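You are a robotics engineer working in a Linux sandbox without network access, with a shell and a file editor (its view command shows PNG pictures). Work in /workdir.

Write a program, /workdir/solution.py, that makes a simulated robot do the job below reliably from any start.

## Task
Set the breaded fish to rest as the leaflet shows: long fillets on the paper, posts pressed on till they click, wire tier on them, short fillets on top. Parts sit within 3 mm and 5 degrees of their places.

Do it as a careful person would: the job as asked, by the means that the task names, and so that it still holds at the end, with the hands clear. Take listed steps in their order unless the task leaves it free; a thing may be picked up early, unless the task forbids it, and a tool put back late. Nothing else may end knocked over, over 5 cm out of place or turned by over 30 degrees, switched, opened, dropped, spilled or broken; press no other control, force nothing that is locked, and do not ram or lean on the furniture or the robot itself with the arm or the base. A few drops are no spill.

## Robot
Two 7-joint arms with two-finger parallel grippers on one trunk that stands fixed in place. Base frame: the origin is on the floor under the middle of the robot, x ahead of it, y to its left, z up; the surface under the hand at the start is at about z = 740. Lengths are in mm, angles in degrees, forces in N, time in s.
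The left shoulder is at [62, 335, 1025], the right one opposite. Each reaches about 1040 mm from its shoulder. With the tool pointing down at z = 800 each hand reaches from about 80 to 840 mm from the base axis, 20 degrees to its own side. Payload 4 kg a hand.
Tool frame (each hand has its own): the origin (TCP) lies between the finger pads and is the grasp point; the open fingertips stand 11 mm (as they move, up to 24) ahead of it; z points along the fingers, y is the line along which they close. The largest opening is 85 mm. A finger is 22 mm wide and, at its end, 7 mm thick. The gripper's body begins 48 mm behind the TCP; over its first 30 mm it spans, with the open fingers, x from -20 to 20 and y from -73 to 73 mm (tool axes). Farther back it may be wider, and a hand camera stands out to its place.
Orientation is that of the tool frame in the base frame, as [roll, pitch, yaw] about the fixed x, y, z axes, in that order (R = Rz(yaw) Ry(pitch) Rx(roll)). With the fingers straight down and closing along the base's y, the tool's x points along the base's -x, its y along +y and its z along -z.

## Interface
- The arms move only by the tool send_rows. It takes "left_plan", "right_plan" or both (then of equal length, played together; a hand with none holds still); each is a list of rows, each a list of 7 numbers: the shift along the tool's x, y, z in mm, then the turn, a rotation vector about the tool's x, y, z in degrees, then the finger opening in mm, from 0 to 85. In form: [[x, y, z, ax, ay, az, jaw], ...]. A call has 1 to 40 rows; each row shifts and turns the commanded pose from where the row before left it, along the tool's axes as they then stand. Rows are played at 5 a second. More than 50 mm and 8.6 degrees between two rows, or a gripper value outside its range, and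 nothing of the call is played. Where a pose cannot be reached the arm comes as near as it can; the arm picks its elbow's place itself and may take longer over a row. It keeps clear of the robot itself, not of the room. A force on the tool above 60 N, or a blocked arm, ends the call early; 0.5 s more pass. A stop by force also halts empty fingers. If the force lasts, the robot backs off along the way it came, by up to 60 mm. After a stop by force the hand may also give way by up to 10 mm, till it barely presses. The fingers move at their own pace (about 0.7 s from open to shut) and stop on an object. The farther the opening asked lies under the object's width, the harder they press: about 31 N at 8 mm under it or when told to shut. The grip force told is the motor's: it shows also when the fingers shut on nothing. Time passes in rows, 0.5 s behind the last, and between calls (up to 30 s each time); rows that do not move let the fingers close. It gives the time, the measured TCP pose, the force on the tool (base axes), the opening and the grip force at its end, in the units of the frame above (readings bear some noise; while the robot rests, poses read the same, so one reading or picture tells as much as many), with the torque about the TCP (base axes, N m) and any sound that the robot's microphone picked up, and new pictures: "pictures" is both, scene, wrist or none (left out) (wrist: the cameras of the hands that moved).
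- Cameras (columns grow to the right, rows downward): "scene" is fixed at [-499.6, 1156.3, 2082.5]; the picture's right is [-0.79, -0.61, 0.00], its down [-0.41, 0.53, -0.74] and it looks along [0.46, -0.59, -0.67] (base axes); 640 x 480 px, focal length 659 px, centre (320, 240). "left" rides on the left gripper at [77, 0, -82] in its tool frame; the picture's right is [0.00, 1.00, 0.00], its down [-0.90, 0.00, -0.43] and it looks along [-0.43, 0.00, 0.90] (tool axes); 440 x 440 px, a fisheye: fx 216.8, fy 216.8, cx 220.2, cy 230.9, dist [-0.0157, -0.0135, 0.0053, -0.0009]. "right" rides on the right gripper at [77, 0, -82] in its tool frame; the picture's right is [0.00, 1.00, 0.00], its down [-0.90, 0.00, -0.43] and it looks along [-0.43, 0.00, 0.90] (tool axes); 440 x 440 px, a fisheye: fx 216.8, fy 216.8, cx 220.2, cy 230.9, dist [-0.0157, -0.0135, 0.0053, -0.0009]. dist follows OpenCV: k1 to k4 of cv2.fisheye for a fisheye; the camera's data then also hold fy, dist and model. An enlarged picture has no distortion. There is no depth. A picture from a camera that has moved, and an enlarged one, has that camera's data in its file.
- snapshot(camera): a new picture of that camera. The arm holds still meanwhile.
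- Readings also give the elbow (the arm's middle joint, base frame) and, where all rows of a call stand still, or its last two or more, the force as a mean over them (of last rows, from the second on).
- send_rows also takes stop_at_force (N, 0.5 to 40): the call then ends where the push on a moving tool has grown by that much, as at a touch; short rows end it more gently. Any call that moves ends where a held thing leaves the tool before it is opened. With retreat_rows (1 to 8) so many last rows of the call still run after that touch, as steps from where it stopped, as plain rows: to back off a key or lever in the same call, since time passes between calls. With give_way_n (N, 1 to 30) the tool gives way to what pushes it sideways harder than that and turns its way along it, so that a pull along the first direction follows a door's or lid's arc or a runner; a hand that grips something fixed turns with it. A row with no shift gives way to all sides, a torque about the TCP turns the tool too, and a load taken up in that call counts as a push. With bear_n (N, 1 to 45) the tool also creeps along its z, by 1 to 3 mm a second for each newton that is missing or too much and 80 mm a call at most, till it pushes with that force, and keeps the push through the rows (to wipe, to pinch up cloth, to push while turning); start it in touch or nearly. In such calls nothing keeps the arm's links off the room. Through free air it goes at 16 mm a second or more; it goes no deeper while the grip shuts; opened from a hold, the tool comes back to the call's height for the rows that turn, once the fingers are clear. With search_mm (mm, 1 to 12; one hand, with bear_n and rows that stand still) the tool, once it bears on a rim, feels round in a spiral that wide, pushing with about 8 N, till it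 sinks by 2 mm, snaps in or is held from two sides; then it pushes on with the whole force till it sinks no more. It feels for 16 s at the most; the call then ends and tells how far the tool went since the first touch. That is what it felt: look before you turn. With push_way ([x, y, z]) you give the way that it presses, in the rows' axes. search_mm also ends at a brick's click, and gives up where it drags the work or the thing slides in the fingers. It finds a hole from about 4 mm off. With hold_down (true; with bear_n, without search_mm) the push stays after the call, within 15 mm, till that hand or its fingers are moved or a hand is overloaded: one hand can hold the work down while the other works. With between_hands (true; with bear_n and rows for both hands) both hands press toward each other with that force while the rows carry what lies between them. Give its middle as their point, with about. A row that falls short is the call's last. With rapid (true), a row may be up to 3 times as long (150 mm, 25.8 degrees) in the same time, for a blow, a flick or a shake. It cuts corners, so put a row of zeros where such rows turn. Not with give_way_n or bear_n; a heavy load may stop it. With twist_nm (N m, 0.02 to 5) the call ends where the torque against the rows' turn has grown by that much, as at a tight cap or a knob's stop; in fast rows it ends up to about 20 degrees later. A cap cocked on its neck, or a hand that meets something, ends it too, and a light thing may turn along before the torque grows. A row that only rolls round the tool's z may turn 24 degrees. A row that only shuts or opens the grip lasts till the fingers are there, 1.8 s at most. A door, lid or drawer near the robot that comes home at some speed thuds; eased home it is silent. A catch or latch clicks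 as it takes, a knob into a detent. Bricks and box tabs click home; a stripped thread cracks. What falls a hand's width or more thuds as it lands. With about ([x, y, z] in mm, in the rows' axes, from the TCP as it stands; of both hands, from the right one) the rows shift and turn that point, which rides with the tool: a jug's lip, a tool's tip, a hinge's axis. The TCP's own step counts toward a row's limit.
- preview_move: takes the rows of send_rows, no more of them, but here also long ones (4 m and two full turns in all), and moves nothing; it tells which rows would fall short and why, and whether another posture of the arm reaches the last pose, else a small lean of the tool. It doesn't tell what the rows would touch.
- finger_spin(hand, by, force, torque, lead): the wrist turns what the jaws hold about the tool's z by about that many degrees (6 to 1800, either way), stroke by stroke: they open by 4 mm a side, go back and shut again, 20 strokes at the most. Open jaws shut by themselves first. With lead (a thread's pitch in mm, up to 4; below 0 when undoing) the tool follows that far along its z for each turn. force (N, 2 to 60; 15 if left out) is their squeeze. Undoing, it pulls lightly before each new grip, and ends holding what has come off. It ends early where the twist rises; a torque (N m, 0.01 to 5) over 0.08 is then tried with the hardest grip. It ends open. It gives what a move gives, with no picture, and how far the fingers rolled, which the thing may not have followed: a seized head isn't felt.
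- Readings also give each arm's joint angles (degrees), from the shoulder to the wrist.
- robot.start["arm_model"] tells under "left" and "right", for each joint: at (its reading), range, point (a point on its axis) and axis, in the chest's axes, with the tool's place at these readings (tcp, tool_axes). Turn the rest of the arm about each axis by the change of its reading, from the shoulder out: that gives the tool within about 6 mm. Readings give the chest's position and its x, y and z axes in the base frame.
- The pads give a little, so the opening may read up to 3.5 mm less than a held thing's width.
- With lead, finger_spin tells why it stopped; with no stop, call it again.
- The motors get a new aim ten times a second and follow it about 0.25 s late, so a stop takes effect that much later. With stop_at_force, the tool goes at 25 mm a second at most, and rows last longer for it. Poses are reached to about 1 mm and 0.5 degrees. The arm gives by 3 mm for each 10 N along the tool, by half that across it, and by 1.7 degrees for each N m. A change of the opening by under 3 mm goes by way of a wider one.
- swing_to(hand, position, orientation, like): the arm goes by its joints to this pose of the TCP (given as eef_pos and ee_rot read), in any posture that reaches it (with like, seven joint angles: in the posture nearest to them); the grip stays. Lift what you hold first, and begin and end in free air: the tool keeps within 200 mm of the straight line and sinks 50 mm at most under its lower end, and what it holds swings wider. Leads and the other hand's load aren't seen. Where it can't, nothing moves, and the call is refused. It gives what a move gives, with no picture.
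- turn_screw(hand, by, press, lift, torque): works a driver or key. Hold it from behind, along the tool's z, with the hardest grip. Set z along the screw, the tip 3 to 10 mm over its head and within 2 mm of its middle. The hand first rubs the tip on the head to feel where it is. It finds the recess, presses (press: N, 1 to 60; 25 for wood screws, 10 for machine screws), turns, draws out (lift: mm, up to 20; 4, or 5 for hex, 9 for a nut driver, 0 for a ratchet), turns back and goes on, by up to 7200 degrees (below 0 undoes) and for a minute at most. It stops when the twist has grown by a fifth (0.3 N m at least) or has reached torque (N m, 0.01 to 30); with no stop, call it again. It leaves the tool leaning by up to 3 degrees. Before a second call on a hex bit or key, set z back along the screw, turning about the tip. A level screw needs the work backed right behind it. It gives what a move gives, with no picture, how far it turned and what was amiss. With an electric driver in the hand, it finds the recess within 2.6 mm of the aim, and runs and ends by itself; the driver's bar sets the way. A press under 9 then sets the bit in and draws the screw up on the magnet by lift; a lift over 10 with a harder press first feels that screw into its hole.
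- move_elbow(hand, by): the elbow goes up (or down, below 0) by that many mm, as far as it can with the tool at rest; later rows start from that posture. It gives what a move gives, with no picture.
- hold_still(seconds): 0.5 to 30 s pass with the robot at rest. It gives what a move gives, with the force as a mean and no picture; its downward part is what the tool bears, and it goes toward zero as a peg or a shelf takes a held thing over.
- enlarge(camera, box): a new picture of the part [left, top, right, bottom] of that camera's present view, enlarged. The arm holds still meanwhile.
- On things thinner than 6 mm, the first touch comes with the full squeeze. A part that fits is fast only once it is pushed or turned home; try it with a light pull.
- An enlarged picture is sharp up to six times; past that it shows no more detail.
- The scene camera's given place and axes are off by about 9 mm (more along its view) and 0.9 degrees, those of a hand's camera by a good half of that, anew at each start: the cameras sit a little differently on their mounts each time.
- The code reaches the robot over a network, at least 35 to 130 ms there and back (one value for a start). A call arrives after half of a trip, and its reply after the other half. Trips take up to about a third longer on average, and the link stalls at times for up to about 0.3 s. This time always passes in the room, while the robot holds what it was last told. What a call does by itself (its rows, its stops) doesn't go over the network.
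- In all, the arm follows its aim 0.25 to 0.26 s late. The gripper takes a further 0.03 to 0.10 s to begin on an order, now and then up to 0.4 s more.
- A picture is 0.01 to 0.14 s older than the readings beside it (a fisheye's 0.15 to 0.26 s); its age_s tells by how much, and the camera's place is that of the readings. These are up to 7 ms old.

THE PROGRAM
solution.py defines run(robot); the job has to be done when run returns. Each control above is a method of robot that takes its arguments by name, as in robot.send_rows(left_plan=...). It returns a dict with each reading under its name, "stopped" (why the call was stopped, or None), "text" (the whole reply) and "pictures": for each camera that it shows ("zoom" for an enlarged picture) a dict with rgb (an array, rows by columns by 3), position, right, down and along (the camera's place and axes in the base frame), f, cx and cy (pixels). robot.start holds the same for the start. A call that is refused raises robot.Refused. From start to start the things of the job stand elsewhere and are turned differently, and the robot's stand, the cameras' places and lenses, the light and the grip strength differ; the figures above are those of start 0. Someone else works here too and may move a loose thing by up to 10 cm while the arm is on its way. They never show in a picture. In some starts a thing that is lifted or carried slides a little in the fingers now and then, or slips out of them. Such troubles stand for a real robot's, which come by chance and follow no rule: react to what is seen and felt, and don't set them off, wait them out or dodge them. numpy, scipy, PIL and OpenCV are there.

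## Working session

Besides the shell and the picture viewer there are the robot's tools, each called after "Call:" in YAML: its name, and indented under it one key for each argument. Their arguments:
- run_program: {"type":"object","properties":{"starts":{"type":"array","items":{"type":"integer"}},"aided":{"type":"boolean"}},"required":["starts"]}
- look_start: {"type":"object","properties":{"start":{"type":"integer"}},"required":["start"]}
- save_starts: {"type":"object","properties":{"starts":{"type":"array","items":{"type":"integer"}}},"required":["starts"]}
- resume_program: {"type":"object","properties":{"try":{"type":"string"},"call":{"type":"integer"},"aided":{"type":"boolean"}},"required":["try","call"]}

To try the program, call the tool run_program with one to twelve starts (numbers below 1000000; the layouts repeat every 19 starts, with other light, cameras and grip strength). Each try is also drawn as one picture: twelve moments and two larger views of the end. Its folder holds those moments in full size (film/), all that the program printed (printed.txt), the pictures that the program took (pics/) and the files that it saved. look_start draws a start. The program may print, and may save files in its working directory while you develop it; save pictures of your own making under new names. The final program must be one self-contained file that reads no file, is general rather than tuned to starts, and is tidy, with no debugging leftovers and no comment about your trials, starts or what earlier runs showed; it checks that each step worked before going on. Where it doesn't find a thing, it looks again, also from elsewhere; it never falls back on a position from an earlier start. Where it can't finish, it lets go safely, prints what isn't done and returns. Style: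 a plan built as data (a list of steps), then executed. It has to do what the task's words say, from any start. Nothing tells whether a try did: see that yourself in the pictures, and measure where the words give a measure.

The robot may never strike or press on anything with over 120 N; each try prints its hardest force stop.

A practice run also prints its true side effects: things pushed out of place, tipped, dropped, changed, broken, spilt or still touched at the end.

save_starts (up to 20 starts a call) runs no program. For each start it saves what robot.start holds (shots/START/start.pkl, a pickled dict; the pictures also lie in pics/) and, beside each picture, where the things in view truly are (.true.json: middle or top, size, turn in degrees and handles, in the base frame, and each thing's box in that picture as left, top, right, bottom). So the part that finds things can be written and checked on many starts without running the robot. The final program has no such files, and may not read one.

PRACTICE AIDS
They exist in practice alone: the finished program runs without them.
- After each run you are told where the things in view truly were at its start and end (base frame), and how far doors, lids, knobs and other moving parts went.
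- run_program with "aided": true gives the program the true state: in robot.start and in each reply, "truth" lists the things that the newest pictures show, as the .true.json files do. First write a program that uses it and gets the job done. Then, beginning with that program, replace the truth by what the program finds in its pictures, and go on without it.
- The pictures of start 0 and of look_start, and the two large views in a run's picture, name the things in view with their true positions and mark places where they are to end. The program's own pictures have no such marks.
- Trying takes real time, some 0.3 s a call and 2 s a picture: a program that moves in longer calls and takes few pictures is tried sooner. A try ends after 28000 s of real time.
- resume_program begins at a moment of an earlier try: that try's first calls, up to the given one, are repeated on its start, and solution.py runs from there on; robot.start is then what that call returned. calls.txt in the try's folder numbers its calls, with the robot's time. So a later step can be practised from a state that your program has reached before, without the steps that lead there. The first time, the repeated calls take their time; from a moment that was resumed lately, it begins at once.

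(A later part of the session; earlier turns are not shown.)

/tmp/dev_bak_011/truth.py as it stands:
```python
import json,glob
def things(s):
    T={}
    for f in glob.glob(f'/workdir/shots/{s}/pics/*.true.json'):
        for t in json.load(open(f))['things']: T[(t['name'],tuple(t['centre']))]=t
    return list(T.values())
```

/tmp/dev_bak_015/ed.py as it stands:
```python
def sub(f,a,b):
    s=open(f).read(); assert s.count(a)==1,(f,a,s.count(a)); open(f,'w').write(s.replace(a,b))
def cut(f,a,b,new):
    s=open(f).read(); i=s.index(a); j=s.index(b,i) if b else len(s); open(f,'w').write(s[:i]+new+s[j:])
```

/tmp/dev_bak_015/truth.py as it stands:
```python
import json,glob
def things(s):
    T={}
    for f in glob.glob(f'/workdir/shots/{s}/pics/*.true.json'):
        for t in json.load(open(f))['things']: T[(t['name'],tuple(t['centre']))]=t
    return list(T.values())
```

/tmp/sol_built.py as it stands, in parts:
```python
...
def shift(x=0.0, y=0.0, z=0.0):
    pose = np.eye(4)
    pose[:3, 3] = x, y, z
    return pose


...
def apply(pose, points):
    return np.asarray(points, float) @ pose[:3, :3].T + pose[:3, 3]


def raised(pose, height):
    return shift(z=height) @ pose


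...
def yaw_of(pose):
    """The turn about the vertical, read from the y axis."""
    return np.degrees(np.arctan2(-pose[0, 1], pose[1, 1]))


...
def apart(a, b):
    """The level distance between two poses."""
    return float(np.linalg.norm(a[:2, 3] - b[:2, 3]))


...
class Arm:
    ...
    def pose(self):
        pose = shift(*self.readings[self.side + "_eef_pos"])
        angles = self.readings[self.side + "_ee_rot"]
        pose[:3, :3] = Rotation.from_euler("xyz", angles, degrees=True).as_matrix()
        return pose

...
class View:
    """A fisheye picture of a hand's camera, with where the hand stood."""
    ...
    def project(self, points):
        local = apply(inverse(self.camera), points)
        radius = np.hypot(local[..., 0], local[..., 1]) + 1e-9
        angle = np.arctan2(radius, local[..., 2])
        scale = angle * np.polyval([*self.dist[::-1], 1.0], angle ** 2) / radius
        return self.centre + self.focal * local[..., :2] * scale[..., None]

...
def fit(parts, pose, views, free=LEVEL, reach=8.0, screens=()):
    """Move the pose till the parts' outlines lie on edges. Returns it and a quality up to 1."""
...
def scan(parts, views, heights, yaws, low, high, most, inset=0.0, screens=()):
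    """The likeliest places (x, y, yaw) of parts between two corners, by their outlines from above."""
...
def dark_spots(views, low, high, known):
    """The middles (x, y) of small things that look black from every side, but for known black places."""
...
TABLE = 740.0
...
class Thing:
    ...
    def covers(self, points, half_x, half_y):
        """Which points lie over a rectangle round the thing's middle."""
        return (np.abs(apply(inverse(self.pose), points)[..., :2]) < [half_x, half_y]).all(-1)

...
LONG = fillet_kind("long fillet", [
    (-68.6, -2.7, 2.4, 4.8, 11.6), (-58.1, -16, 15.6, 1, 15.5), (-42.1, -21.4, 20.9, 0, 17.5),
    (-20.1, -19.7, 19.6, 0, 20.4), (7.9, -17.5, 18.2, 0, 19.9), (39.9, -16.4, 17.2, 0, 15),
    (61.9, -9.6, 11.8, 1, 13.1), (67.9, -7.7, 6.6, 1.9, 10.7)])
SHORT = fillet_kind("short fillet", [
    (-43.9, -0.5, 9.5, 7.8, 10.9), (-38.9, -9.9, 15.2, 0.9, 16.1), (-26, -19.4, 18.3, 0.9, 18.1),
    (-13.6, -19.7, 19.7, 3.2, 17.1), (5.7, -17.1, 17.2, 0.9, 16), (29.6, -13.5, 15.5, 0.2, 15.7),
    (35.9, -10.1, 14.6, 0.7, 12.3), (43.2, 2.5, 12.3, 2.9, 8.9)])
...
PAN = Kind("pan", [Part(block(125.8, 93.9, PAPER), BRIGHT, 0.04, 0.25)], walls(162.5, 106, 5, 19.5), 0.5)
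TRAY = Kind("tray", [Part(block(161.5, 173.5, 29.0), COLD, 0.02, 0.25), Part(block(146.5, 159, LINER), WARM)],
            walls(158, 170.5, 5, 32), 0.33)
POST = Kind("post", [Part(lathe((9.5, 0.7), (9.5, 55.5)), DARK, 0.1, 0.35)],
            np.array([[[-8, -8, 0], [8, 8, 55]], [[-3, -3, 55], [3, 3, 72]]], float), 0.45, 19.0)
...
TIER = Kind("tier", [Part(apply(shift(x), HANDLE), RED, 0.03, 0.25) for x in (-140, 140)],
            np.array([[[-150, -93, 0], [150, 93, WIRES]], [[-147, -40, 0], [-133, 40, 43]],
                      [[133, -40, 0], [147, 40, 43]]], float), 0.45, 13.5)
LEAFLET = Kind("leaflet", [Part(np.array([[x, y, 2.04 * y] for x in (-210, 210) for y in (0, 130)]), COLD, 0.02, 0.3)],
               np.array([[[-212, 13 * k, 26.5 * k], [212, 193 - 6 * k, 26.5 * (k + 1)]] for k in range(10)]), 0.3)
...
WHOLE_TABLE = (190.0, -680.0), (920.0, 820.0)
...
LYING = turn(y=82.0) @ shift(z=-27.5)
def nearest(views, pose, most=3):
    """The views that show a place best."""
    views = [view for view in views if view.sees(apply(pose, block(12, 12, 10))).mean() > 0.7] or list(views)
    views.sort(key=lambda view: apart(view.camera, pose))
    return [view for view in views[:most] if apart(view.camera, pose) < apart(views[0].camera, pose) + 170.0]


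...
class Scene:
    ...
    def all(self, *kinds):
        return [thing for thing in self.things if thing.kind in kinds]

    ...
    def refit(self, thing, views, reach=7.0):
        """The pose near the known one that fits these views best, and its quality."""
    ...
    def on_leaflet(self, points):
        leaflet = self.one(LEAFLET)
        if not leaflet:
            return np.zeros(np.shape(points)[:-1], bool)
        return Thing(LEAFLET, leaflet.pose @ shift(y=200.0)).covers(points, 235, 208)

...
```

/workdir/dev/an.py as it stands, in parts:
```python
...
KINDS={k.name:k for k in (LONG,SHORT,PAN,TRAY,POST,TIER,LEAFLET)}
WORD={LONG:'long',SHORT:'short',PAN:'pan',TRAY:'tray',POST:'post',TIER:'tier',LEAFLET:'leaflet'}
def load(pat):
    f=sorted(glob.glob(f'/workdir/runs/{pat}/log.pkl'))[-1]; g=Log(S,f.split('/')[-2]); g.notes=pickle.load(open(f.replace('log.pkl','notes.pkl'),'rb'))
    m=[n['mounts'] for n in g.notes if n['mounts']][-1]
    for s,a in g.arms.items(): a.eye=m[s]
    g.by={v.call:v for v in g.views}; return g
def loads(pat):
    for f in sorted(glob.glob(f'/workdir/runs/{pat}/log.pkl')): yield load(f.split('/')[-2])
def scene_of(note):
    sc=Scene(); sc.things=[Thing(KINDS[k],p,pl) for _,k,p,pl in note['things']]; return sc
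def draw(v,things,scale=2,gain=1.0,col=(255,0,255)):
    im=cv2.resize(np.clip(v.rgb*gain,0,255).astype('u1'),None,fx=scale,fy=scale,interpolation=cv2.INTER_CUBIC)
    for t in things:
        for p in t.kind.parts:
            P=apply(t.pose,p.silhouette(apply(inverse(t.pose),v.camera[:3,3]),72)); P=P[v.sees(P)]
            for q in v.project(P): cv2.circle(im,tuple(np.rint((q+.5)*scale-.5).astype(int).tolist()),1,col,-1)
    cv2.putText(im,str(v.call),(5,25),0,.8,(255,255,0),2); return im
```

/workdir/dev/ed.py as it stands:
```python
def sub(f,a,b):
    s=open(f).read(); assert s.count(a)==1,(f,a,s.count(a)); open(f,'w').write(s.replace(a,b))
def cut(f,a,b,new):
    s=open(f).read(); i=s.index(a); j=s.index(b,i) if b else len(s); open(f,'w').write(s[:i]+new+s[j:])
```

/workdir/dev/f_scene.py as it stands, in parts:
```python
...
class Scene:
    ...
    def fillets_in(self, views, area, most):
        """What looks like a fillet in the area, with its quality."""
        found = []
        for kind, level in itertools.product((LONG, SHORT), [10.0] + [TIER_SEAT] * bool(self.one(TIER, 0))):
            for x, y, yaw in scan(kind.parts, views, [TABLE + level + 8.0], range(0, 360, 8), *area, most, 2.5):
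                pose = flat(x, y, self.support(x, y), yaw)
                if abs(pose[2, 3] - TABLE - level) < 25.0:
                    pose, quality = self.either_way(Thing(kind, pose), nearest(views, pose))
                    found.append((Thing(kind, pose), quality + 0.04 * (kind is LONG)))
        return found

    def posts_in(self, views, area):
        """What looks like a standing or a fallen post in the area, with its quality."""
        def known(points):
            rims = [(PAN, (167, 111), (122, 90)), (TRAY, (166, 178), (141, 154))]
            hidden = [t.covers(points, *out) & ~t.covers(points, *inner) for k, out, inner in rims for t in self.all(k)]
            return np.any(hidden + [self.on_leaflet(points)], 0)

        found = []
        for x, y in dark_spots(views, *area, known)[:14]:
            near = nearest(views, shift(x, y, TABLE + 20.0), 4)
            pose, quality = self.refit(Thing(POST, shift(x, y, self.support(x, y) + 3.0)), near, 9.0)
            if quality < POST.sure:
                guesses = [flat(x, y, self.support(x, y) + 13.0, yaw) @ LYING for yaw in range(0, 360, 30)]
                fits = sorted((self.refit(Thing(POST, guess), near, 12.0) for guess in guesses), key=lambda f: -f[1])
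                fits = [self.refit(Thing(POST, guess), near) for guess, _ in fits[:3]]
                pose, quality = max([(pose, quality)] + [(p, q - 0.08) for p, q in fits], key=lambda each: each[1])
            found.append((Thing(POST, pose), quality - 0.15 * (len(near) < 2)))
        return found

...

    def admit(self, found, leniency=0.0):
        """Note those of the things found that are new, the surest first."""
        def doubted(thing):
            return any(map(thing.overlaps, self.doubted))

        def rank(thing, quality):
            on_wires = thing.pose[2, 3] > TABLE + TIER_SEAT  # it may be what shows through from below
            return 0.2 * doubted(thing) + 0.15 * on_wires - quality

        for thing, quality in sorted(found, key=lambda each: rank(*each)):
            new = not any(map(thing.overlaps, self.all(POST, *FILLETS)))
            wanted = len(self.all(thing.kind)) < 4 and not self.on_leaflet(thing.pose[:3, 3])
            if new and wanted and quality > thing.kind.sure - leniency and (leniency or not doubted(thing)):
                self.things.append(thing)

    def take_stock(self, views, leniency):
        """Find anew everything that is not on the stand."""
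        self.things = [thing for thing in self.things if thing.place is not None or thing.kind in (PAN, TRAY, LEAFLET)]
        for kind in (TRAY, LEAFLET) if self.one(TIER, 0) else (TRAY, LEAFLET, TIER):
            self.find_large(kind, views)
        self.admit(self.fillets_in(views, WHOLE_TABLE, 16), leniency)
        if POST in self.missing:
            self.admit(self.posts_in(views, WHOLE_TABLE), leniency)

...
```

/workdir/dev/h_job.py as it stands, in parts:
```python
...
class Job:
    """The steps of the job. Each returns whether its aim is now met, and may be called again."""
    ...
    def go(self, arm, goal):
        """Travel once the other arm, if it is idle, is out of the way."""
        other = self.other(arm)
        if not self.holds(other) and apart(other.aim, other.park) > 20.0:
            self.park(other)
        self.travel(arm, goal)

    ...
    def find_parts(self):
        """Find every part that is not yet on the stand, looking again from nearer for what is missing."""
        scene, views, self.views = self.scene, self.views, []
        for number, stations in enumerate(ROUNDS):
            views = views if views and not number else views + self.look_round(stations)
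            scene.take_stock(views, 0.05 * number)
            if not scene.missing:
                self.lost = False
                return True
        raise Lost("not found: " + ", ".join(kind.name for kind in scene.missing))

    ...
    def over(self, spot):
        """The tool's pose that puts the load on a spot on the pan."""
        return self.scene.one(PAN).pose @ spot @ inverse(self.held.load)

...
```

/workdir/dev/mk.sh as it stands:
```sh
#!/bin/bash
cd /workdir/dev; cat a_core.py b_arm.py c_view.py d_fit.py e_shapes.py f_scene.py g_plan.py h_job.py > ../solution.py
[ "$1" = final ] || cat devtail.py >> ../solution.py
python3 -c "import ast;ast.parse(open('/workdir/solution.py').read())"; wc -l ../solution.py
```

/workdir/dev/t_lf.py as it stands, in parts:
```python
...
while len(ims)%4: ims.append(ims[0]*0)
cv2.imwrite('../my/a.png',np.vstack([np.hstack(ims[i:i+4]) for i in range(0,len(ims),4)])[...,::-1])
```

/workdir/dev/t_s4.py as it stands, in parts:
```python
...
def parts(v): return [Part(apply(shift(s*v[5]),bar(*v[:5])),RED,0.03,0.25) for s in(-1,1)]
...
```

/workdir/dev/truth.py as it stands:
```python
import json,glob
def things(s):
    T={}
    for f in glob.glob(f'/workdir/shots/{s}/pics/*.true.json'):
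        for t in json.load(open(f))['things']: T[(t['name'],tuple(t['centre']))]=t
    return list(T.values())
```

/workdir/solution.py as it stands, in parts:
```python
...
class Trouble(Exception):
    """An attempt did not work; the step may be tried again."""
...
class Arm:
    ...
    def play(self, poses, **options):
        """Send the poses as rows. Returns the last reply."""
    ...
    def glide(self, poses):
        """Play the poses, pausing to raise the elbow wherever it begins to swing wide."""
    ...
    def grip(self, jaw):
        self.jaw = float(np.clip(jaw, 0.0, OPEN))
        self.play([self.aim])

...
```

```bash
cd /workdir/dev; export OMP_NUM_THREADS=1 OPENBLAS_NUM_THREADS=1; cat > t_q.py <<'E'
from an import *
g=load('016_start104'); n=[n for n in g.notes if n['name']=='take_stock'][1]; sc=scene_of(n); views=[g.by[c] for _,c in n['args'][0]]
P=shift(360,303,740); ims=[]
vs=sorted(views,key=lambda v:apart(v.camera,P))[:12]
for v in vs:
    im=draw(v,[Thing(POST,P)],4,1.5); c=np.rint((v.project(apply(P,[0,0,30]))+.5)*4).astype(int); im=np.pad(im,((400,400),(400,400),(0,0)))[c[1]+200:c[1]+600,c[0]+200:c[0]+600].copy()
    if im.shape!=(400,400,3): im=np.zeros((400,400,3),'u1')
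    cv2.putText(im,f'{v.call} {fit(POST.parts,P,[v],(0,1),3)[1]:.2f}',(5,25),0,.8,(255,255,0),2); ims.append(im)
cv2.imwrite('../my/a.png',np.vstack([np.hstack(ims[i:i+4]) for i in range(0,12,4)])[...,::-1])
for vv in (views,[v for v in views if v.call<87]):
    print([s.round() for s in dark_spots(vv,*WHOLE_TABLE,lambda p:sc.on_leaflet(p))][:30])
    print([v.call for v in nearest(vv,raised(P,20),4)],sc.refit(Thing(POST,raised(P,3)),nearest(vv,raised(P,20),4),9.0))
for n in g.notes:
    if n['name']=='admit': print(n['calls'],[(t[2][:3,3].round().tolist(),round(q,2)) for t,q in n['args'][0] if t[1]=='post'])
E
timeout 500 python3 t_q.py
```

```text
[array([ 652., -214.]), array([690., 126.]), array([495.,  87.]), array([ 397., -270.]), array([521., 267.]), array([ 194., -357.]), array([743., 357.]), array([425., 160.]), array([ 339., -154.]), array([ 222., -387.]), array([327.,  24.]), array([484., 317.]), array([ 489., -472.]), array([ 340., -449.]), array([197., 274.])]
[37, 122, 116, 124] (array([[  1.  ,   0.  ,   0.  , 359.64],
       [  0.  ,   1.  ,   0.  , 303.02],
       [  0.  ,   0.  ,   1.  , 740.  ],
       [  0.  ,   0.  ,   0.  ,   1.  ]]), 0.6155813799620785)
[array([ 585., -226.]), array([691., 134.]), array([501., 263.]), array([746., 357.]), array([501., -30.]), array([ 194., -358.]), array([484., 317.]), array([489., 172.]), array([426., 159.]), array([640., 275.]), array([ 494., -412.]), array([ 339., -156.]), array([ 415., -409.]), array([553., 273.]), array([ 340., -449.]), array([195., 273.]), array([685., -38.])]
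[37] (array([[  1.  ,   0.  ,   0.  , 359.72],
       [  0.  ,   1.  ,   0.  , 303.  ],
       [  0.  ,   0.  ,   1.  , 743.  ],
       [  0.  ,   0.  ,   0.  ,   1.  ]]), 0.5829594978378462)
(86, 86) []
(86, 86) [([742.0, 356.0, 740.0], 0.56), ([190.0, -374.0, 773.0], 0.02), ([482.0, 316.0, 748.0], 0.61), ([424.0, 160.0, 740.0], 0.62), ([333.0, -141.0, 740.0], 0.35), ([337.0, -483.0, 739.0], 0.15), ([180.0, 228.0, 757.0], 0.08)]
(133, 133) []
(133, 133) [([187.0, -358.0, 748.0], 0.0), ([742.0, 355.0, 740.0], 0.61), ([424.0, 159.0, 740.0], 0.64), ([337.0, -151.0, 740.0], 0.14), ([214.0, -390.0, 748.0], 0.02), ([337.0, 10.0, 740.0], 0.19), ([482.0, 316.0, 748.0], 0.66), ([480.0, -474.0, 740.0], 0.15), ([334.0, -482.0, 737.0], 0.22), ([206.0, 291.0, 740.0], 0.02)]
(166, 166) []
(166, 166) [([742.0, 355.0, 740.0], 0.56), ([482.0, 316.0, 748.0], 0.6), ([424.0, 159.0, 740.0], 0.63), ([170.0, -349.0, 738.0], 0.03), ([333.0, -144.0, 740.0], 0.36), ([338.0, -446.0, 743.0], 0.26), ([182.0, 229.0, 759.0], 0.04), ([360.0, 303.0, 743.0], 0.44)]
(211, 211) []
(211, 211) [([741.0, 355.0, 740.0], 0.61), ([187.0, -354.0, 748.0], 0.01), ([424.0, 159.0, 740.0], 0.64), ([482.0, 316.0, 748.0], 0.67), ([337.0, -167.0, 740.0], 0.16), ([332.0, -482.0, 733.0], 0.17), ([337.0, 8.0, 748.0], 0.18), ([214.0, -391.0, 748.0], 0.02), ([192.0, 272.0, 748.0], 0.01), ([478.0, -474.0, 740.0], 0.14)]
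```

View /workdir/my/a.png

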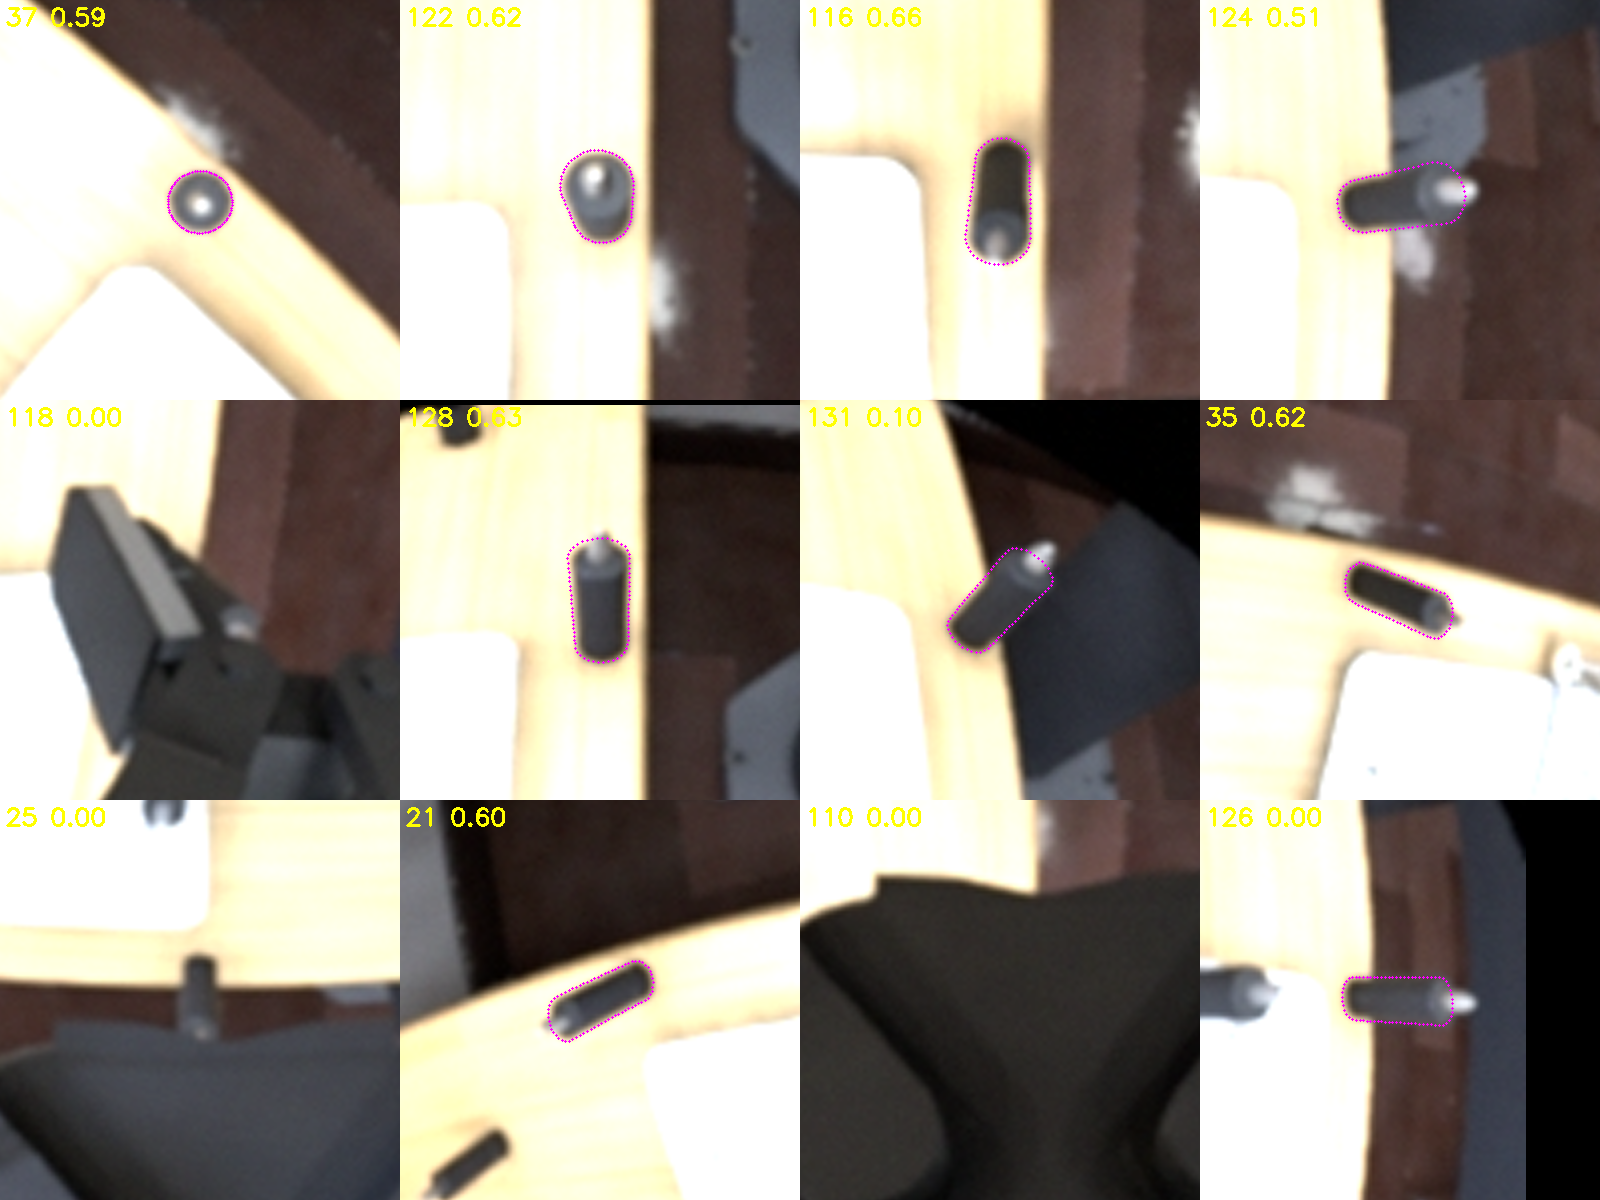

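```bash
cd /workdir/dev; export OMP_NUM_THREADS=1 OPENBLAS_NUM_THREADS=1; cat > t_q2.py <<'E'
from an import *
import copy
D=[]
for g in loads('01[3-6]*'):
    ns=[n for n in g.notes if n['name']=='take_stock']
    if not ns: continue
    for n in ns[:1]+[n for n in ns[1:] if g.n==104]:
        views=[g.by[c] for _,c in n['args'][0]]
        T=[t for t in g.things]
        D.append((g.name,n['things'],[{**v.__dict__,'arm':v.arm.eye,'image':None,'truth':None} for v in views],T))
pickle.dump(D,open('/tmp/stock.pkl','wb')); print(len(D))
E
timeout 550 python3 t_q2.py; cat > stock.py <<'E'
from an import *
def stock():
  for name,th,vs,T in pickle.load(open('/tmp/stock.pkl','rb')):
    views=[]
    for d in vs:
        w=View.__new__(View); w.__dict__.update(d); w.arm=types.SimpleNamespace(eye=d['arm']); w.image=np.log(w.rgb.astype(np.float32)+12); views.append(w)
    yield name,scene_of(dict(things=th)),views,T
E
cat > t_q3.py <<'E'
from stock import *
def rank(c,p):
    d=[np.hypot(x[0]-p[0],x[1]-p[1]) for x in c]
    return next((i for i,x in enumerate(d) if x<9),99)
for name,sc,views,T in stock():
    def known(points):
        rims = [(PAN, (167, 111), (122, 90)), (TRAY, (166, 178), (141, 154))]
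        hidden = [t.covers(points, *out) & ~t.covers(points, *inner) for k, out, inner in rims for t in sc.all(k)]
        return np.any(hidden + [sc.on_leaflet(points)], 0)
    P=[t['centre'] for t in T if 'post' in t['name'] and t['tilt']<5]
    out=[[rank(dark_spots(views,*WHOLE_TABLE,known),p) for p in P]]
    for hs in ([4],[30],[8,50]):
        c=[x for x in scan(POST.parts,views,[TABLE+h for h in hs],[0],*WHOLE_TABLE,60) if not known([x[0],x[1],0.])]
        out.append([rank(c,p) for p in P])
    print(name,len(views),*out)
E
timeout 550 python3 -u t_q3.py
```

```text
31
014_start51 10 [2, 3, 1, 7] [0, 2, 1, 3] [3, 2, 1, 0] [3, 2, 0, 1]
014_start57 10 [4, 1, 0, 2] [2, 0, 3, 1] [3, 2, 0, 4] [7, 1, 2, 0]
014_start58 10 [4, 1, 3, 2] [0, 2, 3, 1] [0, 2, 1, 3] [3, 0, 1, 2]
014_start59 10 [2, 1, 6, 0] [2, 1, 3, 0] [1, 2, 3, 0] [1, 2, 3, 0]
014_start65 10 [1, 3, 6, 2] [0, 2, 3, 1] [1, 4, 0, 2] [3, 1, 0, 2]
014_start74 10 [3, 2, 1] [2, 1, 0] [0, 2, 1] [2, 1, 0]
015_start58 10 [2, 0, 4, 1] [0, 2, 3, 1] [0, 1, 2, 3] [3, 0, 1, 2]
015_start59 10 [3, 1, 99, 0] [2, 1, 3, 0] [2, 1, 3, 0] [1, 2, 3, 0]
015_start65 10 [1, 5, 6, 4] [0, 2, 3, 1] [0, 4, 1, 2] [2, 1, 0, 3]
015_start71 10 [10, 4, 0, 3] [2, 0, 3, 1] [0, 1, 2, 3] [0, 2, 1, 3]
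015_start74 10 [3, 2, 1] [2, 0, 1] [0, 2, 1] [1, 2, 0]
015_start79 10 [3, 8, 2, 5] [1, 0, 2, 3] [2, 0, 1, 3] [2, 0, 1, 3]
015_start80 10 [4, 6, 3, 0] [1, 3, 0, 2] [0, 3, 1, 4] [0, 2, 1, 3]
015_start82 10 [5, 2, 3, 1] [2, 0, 1, 3] [2, 99, 8, 0] [2, 3, 1, 0]
015_start88 10 [3, 1, 2, 5] [4, 0, 2, 1] [3, 0, 2, 1] [3, 0, 2, 1]
015_start91 10 [2, 1, 4, 3] [3, 0, 1, 2] [99, 3, 0, 1] [1, 3, 2, 0]
016_start100 10 [1, 2, 4, 3] [0, 1, 2, 3] [0, 2, 1, 3] [0, 3, 2, 1]
016_start102 10 [1, 2, 4, 0] [1, 3, 2, 0] [4, 0, 5, 99] [3, 0, 1, 2]
016_start103 10 [4, 6, 7, 5] [2, 0, 3, 1] [0, 5, 1, 2] [1, 2, 0, 3]
016_start104 10 [99, 0, 3, 2] [0, 2, 1, 3] [0, 3, 2, 1] [0, 2, 3, 1]
016_start104 30 [99, 1, 2, 6] [1, 2, 0, 3] [0, 2, 3, 1] [1, 2, 3, 0]
016_start104 10 [7, 0, 2, 1] [0, 1, 2, 3] [0, 2, 3, 1] [0, 2, 3, 1]
016_start104 30 [99, 0, 2, 3] [1, 2, 0, 3] [0, 1, 3, 2] [0, 2, 3, 1]
016_start105 10 [4, 1, 0, 2] [1, 0, 3, 2] [0, 2, 4, 1] [0, 1, 3, 2]
016_start106 10 [3, 1, 5, 2] [1, 0, 2, 3] [3, 7, 6, 0] [2, 3, 1, 0]
016_start108 10 [1, 2, 0, 4] [0, 2, 3, 1] [3, 2, 1, 0] [2, 3, 0, 1]
016_start111 10 [2, 3, 1, 4] [0, 1, 2, 3] [5, 0, 6, 1] [2, 0, 3, 1]
016_start112 10 [0, 3, 1] [0, 1, 2] [0, 3, 2] [0, 1, 2]
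016_start113 10 [3, 5, 2, 1] [0, 2, 3, 1] [0, 3, 2, 1] [0, 1, 2, 3]
016_start95 10 [3, 1, 0, 2] [1, 0, 3, 2] [0, 1, 2, 3] [99, 0, 2, 1]
016_start96 10 [5, 2, 3, 4] [0, 2, 3, 1] [0, 2, 1, 6] [3, 0, 1, 2]
```

```bash
cd /workdir/dev; export OMP_NUM_THREADS=1 OPENBLAS_NUM_THREADS=1; cat > t_q4.py <<'E'
from stock import *
for name,sc,views,T in stock():
    P=[t for t in T if 'post' in t['name'] and t['tilt']>5]
    def known(points):
        rims = [(PAN, (167, 111), (122, 90)), (TRAY, (166, 178), (141, 154))]
        hidden = [t.covers(points, *out) & ~t.covers(points, *inner) for k, out, inner in rims for t in sc.all(k)]
        return np.any(hidden + [sc.on_leaflet(points)], 0)
    if not P: continue
    print(name,P[0]['centre'],[(t.pose[:3,3].round(),t.pose[:3,2].round(2)) for t in sc.all(POST) if t.fallen])
    part=replace(POST.parts[0],points=apply(LYING,POST.parts[0].points))
    for inset in (0,.5):
      for h in (12,18):
        c=scan([part],views,[TABLE+h],range(0,180,12),*WHOLE_TABLE,14,inset)
        print('  ',inset,h,[(int(x),int(y),int(w),'K' if known([x,y,0.]) else '') for x,y,w in c][:9])
    c=scan(POST.parts,views,[TABLE+4],[0],*WHOLE_TABLE,12); print('   st',[(int(x),int(y),'K' if known([x,y,0.]) else '') for x,y,w in c])
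E
timeout 550 python3 -u t_q4.py
```

```text
014_start74 [529.0, 227.0, 762.0] [(array([526., 260., 748.]), array([ 0.08, -0.92,  0.38]))]
   0 12 [(434, -146, 0, 'K'), (460, -144, 0, 'K'), (674, -456, 0, 'K'), (490, -144, 0, 'K'), (652, -146, 0, 'K'), (590, -146, 0, 'K'), (682, -146, 0, 'K'), (392, -248, 96, 'K'), (654, -456, 0, 'K')]
   0 18 [(434, -146, 0, 'K'), (492, -146, 0, 'K'), (392, -256, 96, 'K'), (672, -456, 0, 'K'), (468, -146, 0, 'K'), (692, -456, 0, 'K'), (512, -146, 0, 'K'), (680, -144, 0, 'K'), (652, -456, 0, 'K')]
   0.5 12 [(432, -146, 0, 'K'), (450, -144, 0, 'K'), (490, -144, 0, 'K'), (674, -456, 0, 'K'), (468, -146, 0, 'K'), (652, -146, 0, 'K'), (590, -146, 0, 'K'), (622, -146, 0, 'K'), (520, -146, 0, 'K')]
   0.5 18 [(432, -146, 0, 'K'), (480, -146, 0, 'K'), (672, -456, 0, 'K'), (460, -146, 0, 'K'), (504, -146, 0, 'K'), (720, -438, 84, 'K'), (392, -254, 96, 'K'), (650, -146, 0, 'K'), (724, -418, 96, 'K')]
   st [(722, -12, ''), (736, 222, ''), (384, 60, ''), (526, 252, ''), (696, 340, ''), (336, 556, ''), (730, -438, 'K'), (336, 76, ''), (336, -544, ''), (336, -146, ''), (728, -208, 'K'), (728, -332, 'K')]
015_start74 [529.0, 227.0, 762.0] [(array([526., 260., 748.]), array([ 0.08, -0.92,  0.39]))]
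   0 12 [(434, -146, 0, 'K'), (674, -456, 0, 'K'), (460, -146, 0, 'K'), (482, -144, 0, 'K'), (654, -456, 0, 'K'), (526, -146, 0, 'K'), (500, -146, 0, 'K'), (664, -146, 0, 'K'), (634, -146, 0, 'K')]
   0 18 [(434, -146, 0, 'K'), (488, -146, 0, 'K'), (674, -456, 0, 'K'), (462, -146, 0, 'K'), (508, -146, 0, 'K'), (392, -262, 96, 'K'), (694, -456, 0, 'K'), (654, -456, 0, 'K'), (664, -146, 0, 'K')]
   0.5 12 [(434, -146, 0, 'K'), (674, -456, 0, 'K'), (462, -146, 0, 'K'), (482, -144, 0, 'K'), (634, -146, 0, 'K'), (526, -146, 0, 'K'), (664, -146, 0, 'K'), (574, -146, 0, 'K'), (500, -146, 0, 'K')]
   0.5 18 [(434, -146, 0, 'K'), (488, -146, 0, 'K'), (672, -456, 0, 'K'), (460, -146, 0, 'K'), (508, -146, 0, 'K'), (528, -146, 0, 'K'), (664, -146, 0, 'K'), (726, -416, 96, 'K'), (634, -146, 0, 'K')]
   st [(736, 222, ''), (722, -12, ''), (384, 60, ''), (336, 556, ''), (696, 342, ''), (526, 252, ''), (730, -436, 'K'), (336, -546, ''), (338, 76, ''), (472, -82, 'K'), (728, -202, 'K'), (728, -316, 'K')]
016_start112 [529.0, 227.0, 762.0] [(array([526., 261., 748.]), array([ 0.08, -0.92,  0.38]))]
   0 12 [(438, -146, 0, 'K'), (394, -250, 96, 'K'), (490, -144, 0, 'K'), (462, -144, 0, 'K'), (394, -272, 84, 'K'), (514, -146, 0, 'K'), (542, -146, 0, 'K'), (684, -144, 0, 'K'), (666, -456, 0, 'K')]
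   0 18 [(436, -146, 0, 'K'), (486, -146, 0, 'K'), (466, -146, 0, 'K'), (392, -250, 96, 'K'), (510, -146, 0, 'K'), (530, -146, 0, 'K'), (728, -258, 84, 'K'), (728, -284, 84, 'K'), (392, -270, 84, 'K')]
   0.5 12 [(438, -146, 0, 'K'), (490, -144, 0, 'K'), (394, -250, 96, 'K'), (542, -146, 0, 'K'), (464, -146, 0, 'K'), (726, -440, 72, 'K'), (728, -414, 96, 'K'), (622, -146, 0, 'K'), (514, -146, 0, 'K')]
   0.5 18 [(436, -146, 0, 'K'), (480, -146, 0, 'K'), (460, -146, 0, 'K'), (500, -146, 0, 'K'), (528, -146, 0, 'K'), (228, 14, 24, ''), (726, -416, 96, 'K'), (724, -440, 72, 'K'), (392, -250, 96, 'K')]
   st [(384, 60, ''), (736, 222, ''), (722, -12, ''), (696, 342, ''), (334, -550, ''), (336, -140, ''), (730, -434, 'K'), (336, 554, ''), (336, -462, ''), (336, -186, ''), (336, 20, ''), (338, 76, '')]
```

```bash
cd /workdir/dev; export OMP_NUM_THREADS=1 OPENBLAS_NUM_THREADS=1; python3 - <<'E'
from ed import *
sub('f_scene.py','''        found = []
        for x, y in dark_spots(views, *area, known)[:14]:
''','''        feet = [place[:2] for place in scan(POST.parts, views, [TABLE + 4.0], [0.0], *area, 8)]
        spots = [spot for spot in dark_spots(views, *area, known)[:14] if np.hypot(*(feet - spot).T).min() > 6.0]
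        found = []
        for x, y in [foot for foot in feet if not known([*foot, TABLE])] + spots:
''')
E
cat > t_q5.py <<'E'
from stock import *
import time
for i,(name,sc,views,T) in enumerate(stock()):
    if i%2!=int(sys.argv[1]): continue
    t0=time.time(); sc.things=sc.all(PAN,TRAY,LEAFLET,TIER)
    F=sc.fillets_in(views,WHOLE_TABLE,16); P=sc.posts_in(views,WHOLE_TABLE); out=[]
    for kind,C in ((LONG,F),(SHORT,F),(POST,P)):
        tr=[t for t in T if WORD[kind] in t['name']]
        mid=lambda th:apply(th.pose,[0,0,36 if th.kind is POST else 10])
        qs=sorted(max([q for th,q in C if th.kind is kind and np.linalg.norm(mid(th)-t['centre'])<7]+[0]) for t in tr)
        fl=max([q for th,q in C if th.kind is kind and min(np.linalg.norm(mid(th)-t['centre']) for t in T if 'fillet' in t['name'] or 'post' in t['name'])>45 and not sc.on_leaflet(th.pose[:3,3])]+[0])
        out.append(f"{WORD[kind]} {np.round(qs,2)} false {fl:.2f}")
    print(name,len(views),*out,round(time.time()-t0))
E
(timeout 550 python3 -u t_q5.py 0 > /tmp/o0 & timeout 550 python3 -u t_q5.py 1 > /tmp/o1; wait); cat /tmp/o0 /tmp/o1 | sort
```

```text
014_start51 10 long [0.64 0.67 0.68 0.69] false 0.32 short [0.61 0.62 0.63 0.65] false 0.25 post [0.48 0.67 0.68 0.74] false 0.23 15
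014_start57 10 long [0.63 0.63 0.64 0.67] false 0.25 short [0.   0.59 0.66 0.69] false 0.25 post [0.57 0.59 0.63 0.67] false 0.11 9
014_start58 10 long [0.62 0.64 0.67 0.7 ] false 0.32 short [0.39 0.59 0.59 0.62] false 0.36 post [0.62 0.65 0.66 0.67] false 0.19 12
014_start59 10 long [0.65 0.65 0.66 0.7 ] false 0.26 short [0.   0.39 0.59 0.63] false 0.23 post [0.6  0.6  0.62 0.65] false 0.37 10
014_start65 10 long [0.62 0.66 0.67 0.68] false 0.36 short [0.34 0.56 0.59 0.61] false 0.31 post [0.66 0.67 0.68 0.69] false 0.39 19
014_start74 10 long [0.64 0.65 0.67 0.69] false 0.38 short [0.6  0.6  0.61 0.64] false 0.25 post [0.5  0.51 0.62 0.63] false 0.30 13
015_start58 10 long [0.66 0.66 0.68 0.69] false 0.39 short [0.52 0.59 0.61 0.63] false 0.44 post [0.63 0.65 0.66 0.66] false 0.22 11
015_start59 10 long [0.65 0.65 0.66 0.71] false 0.33 short [0.   0.4  0.6  0.63] false 0.23 post [0.6  0.6  0.61 0.66] false 0.36 12
015_start65 10 long [0.62 0.67 0.67 0.69] false 0.34 short [0.36 0.58 0.59 0.62] false 0.36 post [0.66 0.67 0.68 0.69] false 0.21 20
015_start71 10 long [0.62 0.64 0.67 0.69] false 0.35 short [0.58 0.6  0.61 0.61] false 0.31 post [0.46 0.6  0.6  0.61] false 0.19 17
015_start74 10 long [0.63 0.65 0.65 0.67] false 0.38 short [0.6  0.6  0.65 0.65] false 0.31 post [0.5  0.5  0.63 0.63] false 0.32 12
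015_start79 10 long [0.66 0.66 0.68 0.69] false 0.32 short [0.55 0.55 0.6  0.64] false 0.26 post [0.46 0.48 0.54 0.68] false 0.39 13
015_start80 10 long [0.64 0.67 0.67 0.69] false 0.33 short [0.53 0.59 0.59 0.6 ] false 0.37 post [0.51 0.68 0.68 0.69] false 0.18 18
015_start82 10 long [0.6  0.67 0.69 0.7 ] false 0.29 short [0.63 0.63 0.65 0.67] false 0.17 post [0.65 0.65 0.7  0.72] false 0.38 16
015_start88 10 long [0.53 0.63 0.64 0.68] false 0.23 short [0.56 0.59 0.62 0.69] false 0.22 post [0.57 0.6  0.62 0.65] false 0.37 11
015_start91 10 long [0.65 0.66 0.66 0.69] false 0.27 short [0.58 0.59 0.6  0.65] false 0.28 post [0.48 0.61 0.65 0.65] false 0.34 16
016_start100 10 long [0.66 0.68 0.68 0.69] false 0.29 short [0.54 0.65 0.66 0.69] false 0.22 post [0.48 0.58 0.59 0.63] false 0.19 12
016_start102 10 long [0.67 0.69 0.69 0.7 ] false 0.31 short [0.49 0.61 0.62 0.66] false 0.30 post [0.64 0.65 0.68 0.7 ] false 0.29 12
016_start103 10 long [0.66 0.66 0.67 0.71] false 0.54 short [0.49 0.6  0.64 0.66] false 0.40 post [0.59 0.6  0.61 0.61] false 0.44 17
016_start104 10 long [0.62 0.66 0.69 0.71] false 0.39 short [0.   0.47 0.59 0.62] false 0.28 post [0.43 0.56 0.61 0.62] false 0.35 11
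016_start104 10 long [0.64 0.67 0.69 0.71] false 0.38 short [0.   0.42 0.6  0.63] false 0.29 post [0.44 0.56 0.6  0.62] false 0.36 10
016_start104 30 long [0.71 0.73 0.74 0.75] false 0.38 short [0.6  0.68 0.68 0.71] false 0.25 post [0.61 0.62 0.64 0.67] false 0.18 28
016_start104 30 long [0.71 0.73 0.74 0.75] false 0.39 short [0.62 0.68 0.69 0.71] false 0.24 post [0.61 0.62 0.64 0.66] false 0.28 31
016_start105 10 long [0.7  0.7  0.71 0.72] false 0.37 short [0.51 0.54 0.62 0.64] false 0.40 post [0.63 0.64 0.66 0.68] false 0.23 13
016_start106 10 long [0.67 0.68 0.7  0.72] false 0.32 short [0.52 0.6  0.64 0.65] false 0.30 post [0.68 0.69 0.71 0.73] false 0.43 14
016_start108 10 long [0.6  0.65 0.66 0.68] false 0.38 short [0.6  0.6  0.62 0.63] false 0.24 post [0.48 0.66 0.68 0.73] false 0.23 11
016_start111 10 long [0.66 0.67 0.67 0.68] false 0.22 short [0.63 0.65 0.66 0.69] false 0.15 post [0.64 0.66 0.68 0.68] false 0.22 8
016_start112 10 long [0.66 0.67 0.7  0.73] false 0.36 short [0.58 0.59 0.61 0.66] false 0.38 post [0.46 0.51 0.6  0.61] false 0.41 16
016_start113 10 long [0.63 0.65 0.67 0.68] false 0.36 short [0.45 0.59 0.62 0.64] false 0.31 post [0.48 0.53 0.66 0.66] false 0.21 13
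016_start95 10 long [0.62 0.63 0.63 0.66] false 0.23 short [0.   0.6  0.64 0.68] false 0.24 post [0.63 0.63 0.67 0.67] false 0.14 11
016_start96 10 long [0.6  0.64 0.64 0.65] false 0.32 short [0.51 0.51 0.56 0.61] false 0.37 post [0.66 0.69 0.69 0.7 ] false 0.22 18
```

```bash
cd /workdir/dev; export OMP_NUM_THREADS=1 OPENBLAS_NUM_THREADS=1; cat > t_sl.py <<'E'
from an import *
for g in loads(sys.argv[1]):
    for i,(n,k,r,tag) in enumerate(g.L):
        if i and 'left the tool' in (r.get('stopped') or ''):
            s='left' if 'left_plan' in k else 'right'
            j=max(x['calls'][1] for x in g.notes if x['name']=='take' and x['calls'][1]<=i); tk=[x for x in g.notes if x['name']=='take' and x['calls'][1]==j][0]
            th=tk['args'][0]; p0=np.array(g.L[j-1][2][s+'_eef_pos']); kind=KINDS[th[1]]
            print(g.name,i,th[1],'from',th[2][:3,3].round(),round(yaw_of(th[2])),'hand moved',(np.array(r[s+'_eef_pos'])-p0).round(),'dt',round(r['time']-g.L[j-1][2]['time'],1),r['stopped'][:18])
            T0=[t for L in g.L[j-8:j] for t in L[2].get('truth') or [] if WORD[kind] in t['name']]
            old={tuple(t['centre']) for t in T0}
            print('     ',[(t['centre'],t['yaw'],t['tilt']) for t in g.L[i+2][2].get('truth') or [] if WORD[kind] in t['name'] and np.hypot(*(np.array(t['centre'][:2])-r[s+'_eef_pos'][:2]))<(200 if kind is TIER else 60)])
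E
timeout 550 python3 t_sl.py '01[456]*'
```

```text
014_start58 330 short fillet from [ 522. -165.  752.] 88 hand moved [ 89. 409. 115.] dt 9.8 stopped in row 36 
      [([605.0, 205.0, 819.0], -106.0, 0)]
015_start58 357 short fillet from [ 520. -300.  752.] 93 hand moved [ 0. -1. 25.] dt 2.5 stopped in row 7 (
      [([528.0, -301.0, 762.0], 97.0, 0)]
015_start58 432 short fillet from [617. 125. 808.] -90 hand moved [ 2.  1. 24.] dt 2.3 stopped in row 7 (
      [([613.0, 186.0, 819.0], -89.0, 0), ([616.0, 127.0, 819.0], -90.0, 0)]
015_start88 358 short fillet from [ 372. -215.  752.] 86 hand moved [-1.  0. 24.] dt 2.8 stopped in row 1 (
      [([376.0, -215.0, 762.0], 91.0, 0)]
015_start88 505 short fillet from [ 355. -354.  752.] -113 hand moved [-1.  0. 25.] dt 2.7 stopped in row 1 (
      [([349.0, -351.0, 762.0], -112.0, 0)]
016_start102 294 tier from [558. 489. 748.] -104 hand moved [-1. -0. 25.] dt 2.8 stopped in row 1 (
      [([558.0, 488.0, 769.0], -104.0, 0)]
016_start102 338 tier from [558. 488. 748.] -104 hand moved [  0. -27. 127.] dt 4.5 stopped in row 9 (
      [([557.0, 489.0, 769.0], -104.0, 0)]
016_start106 111 long fillet from [ 618. -317.  752.] 88 hand moved [-7. 42. 90.] dt 4.6 stopped in row 10 
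      [([627.0, -316.0, 762.0], 83.0, 0)]
016_start112 397 short fillet from [569.  84. 808.] -92 hand moved [-2. -2. 60.] dt 4.3 stopped in row 6 (
      [([552.0, 82.0, 819.0], -84.0, 0)]
```

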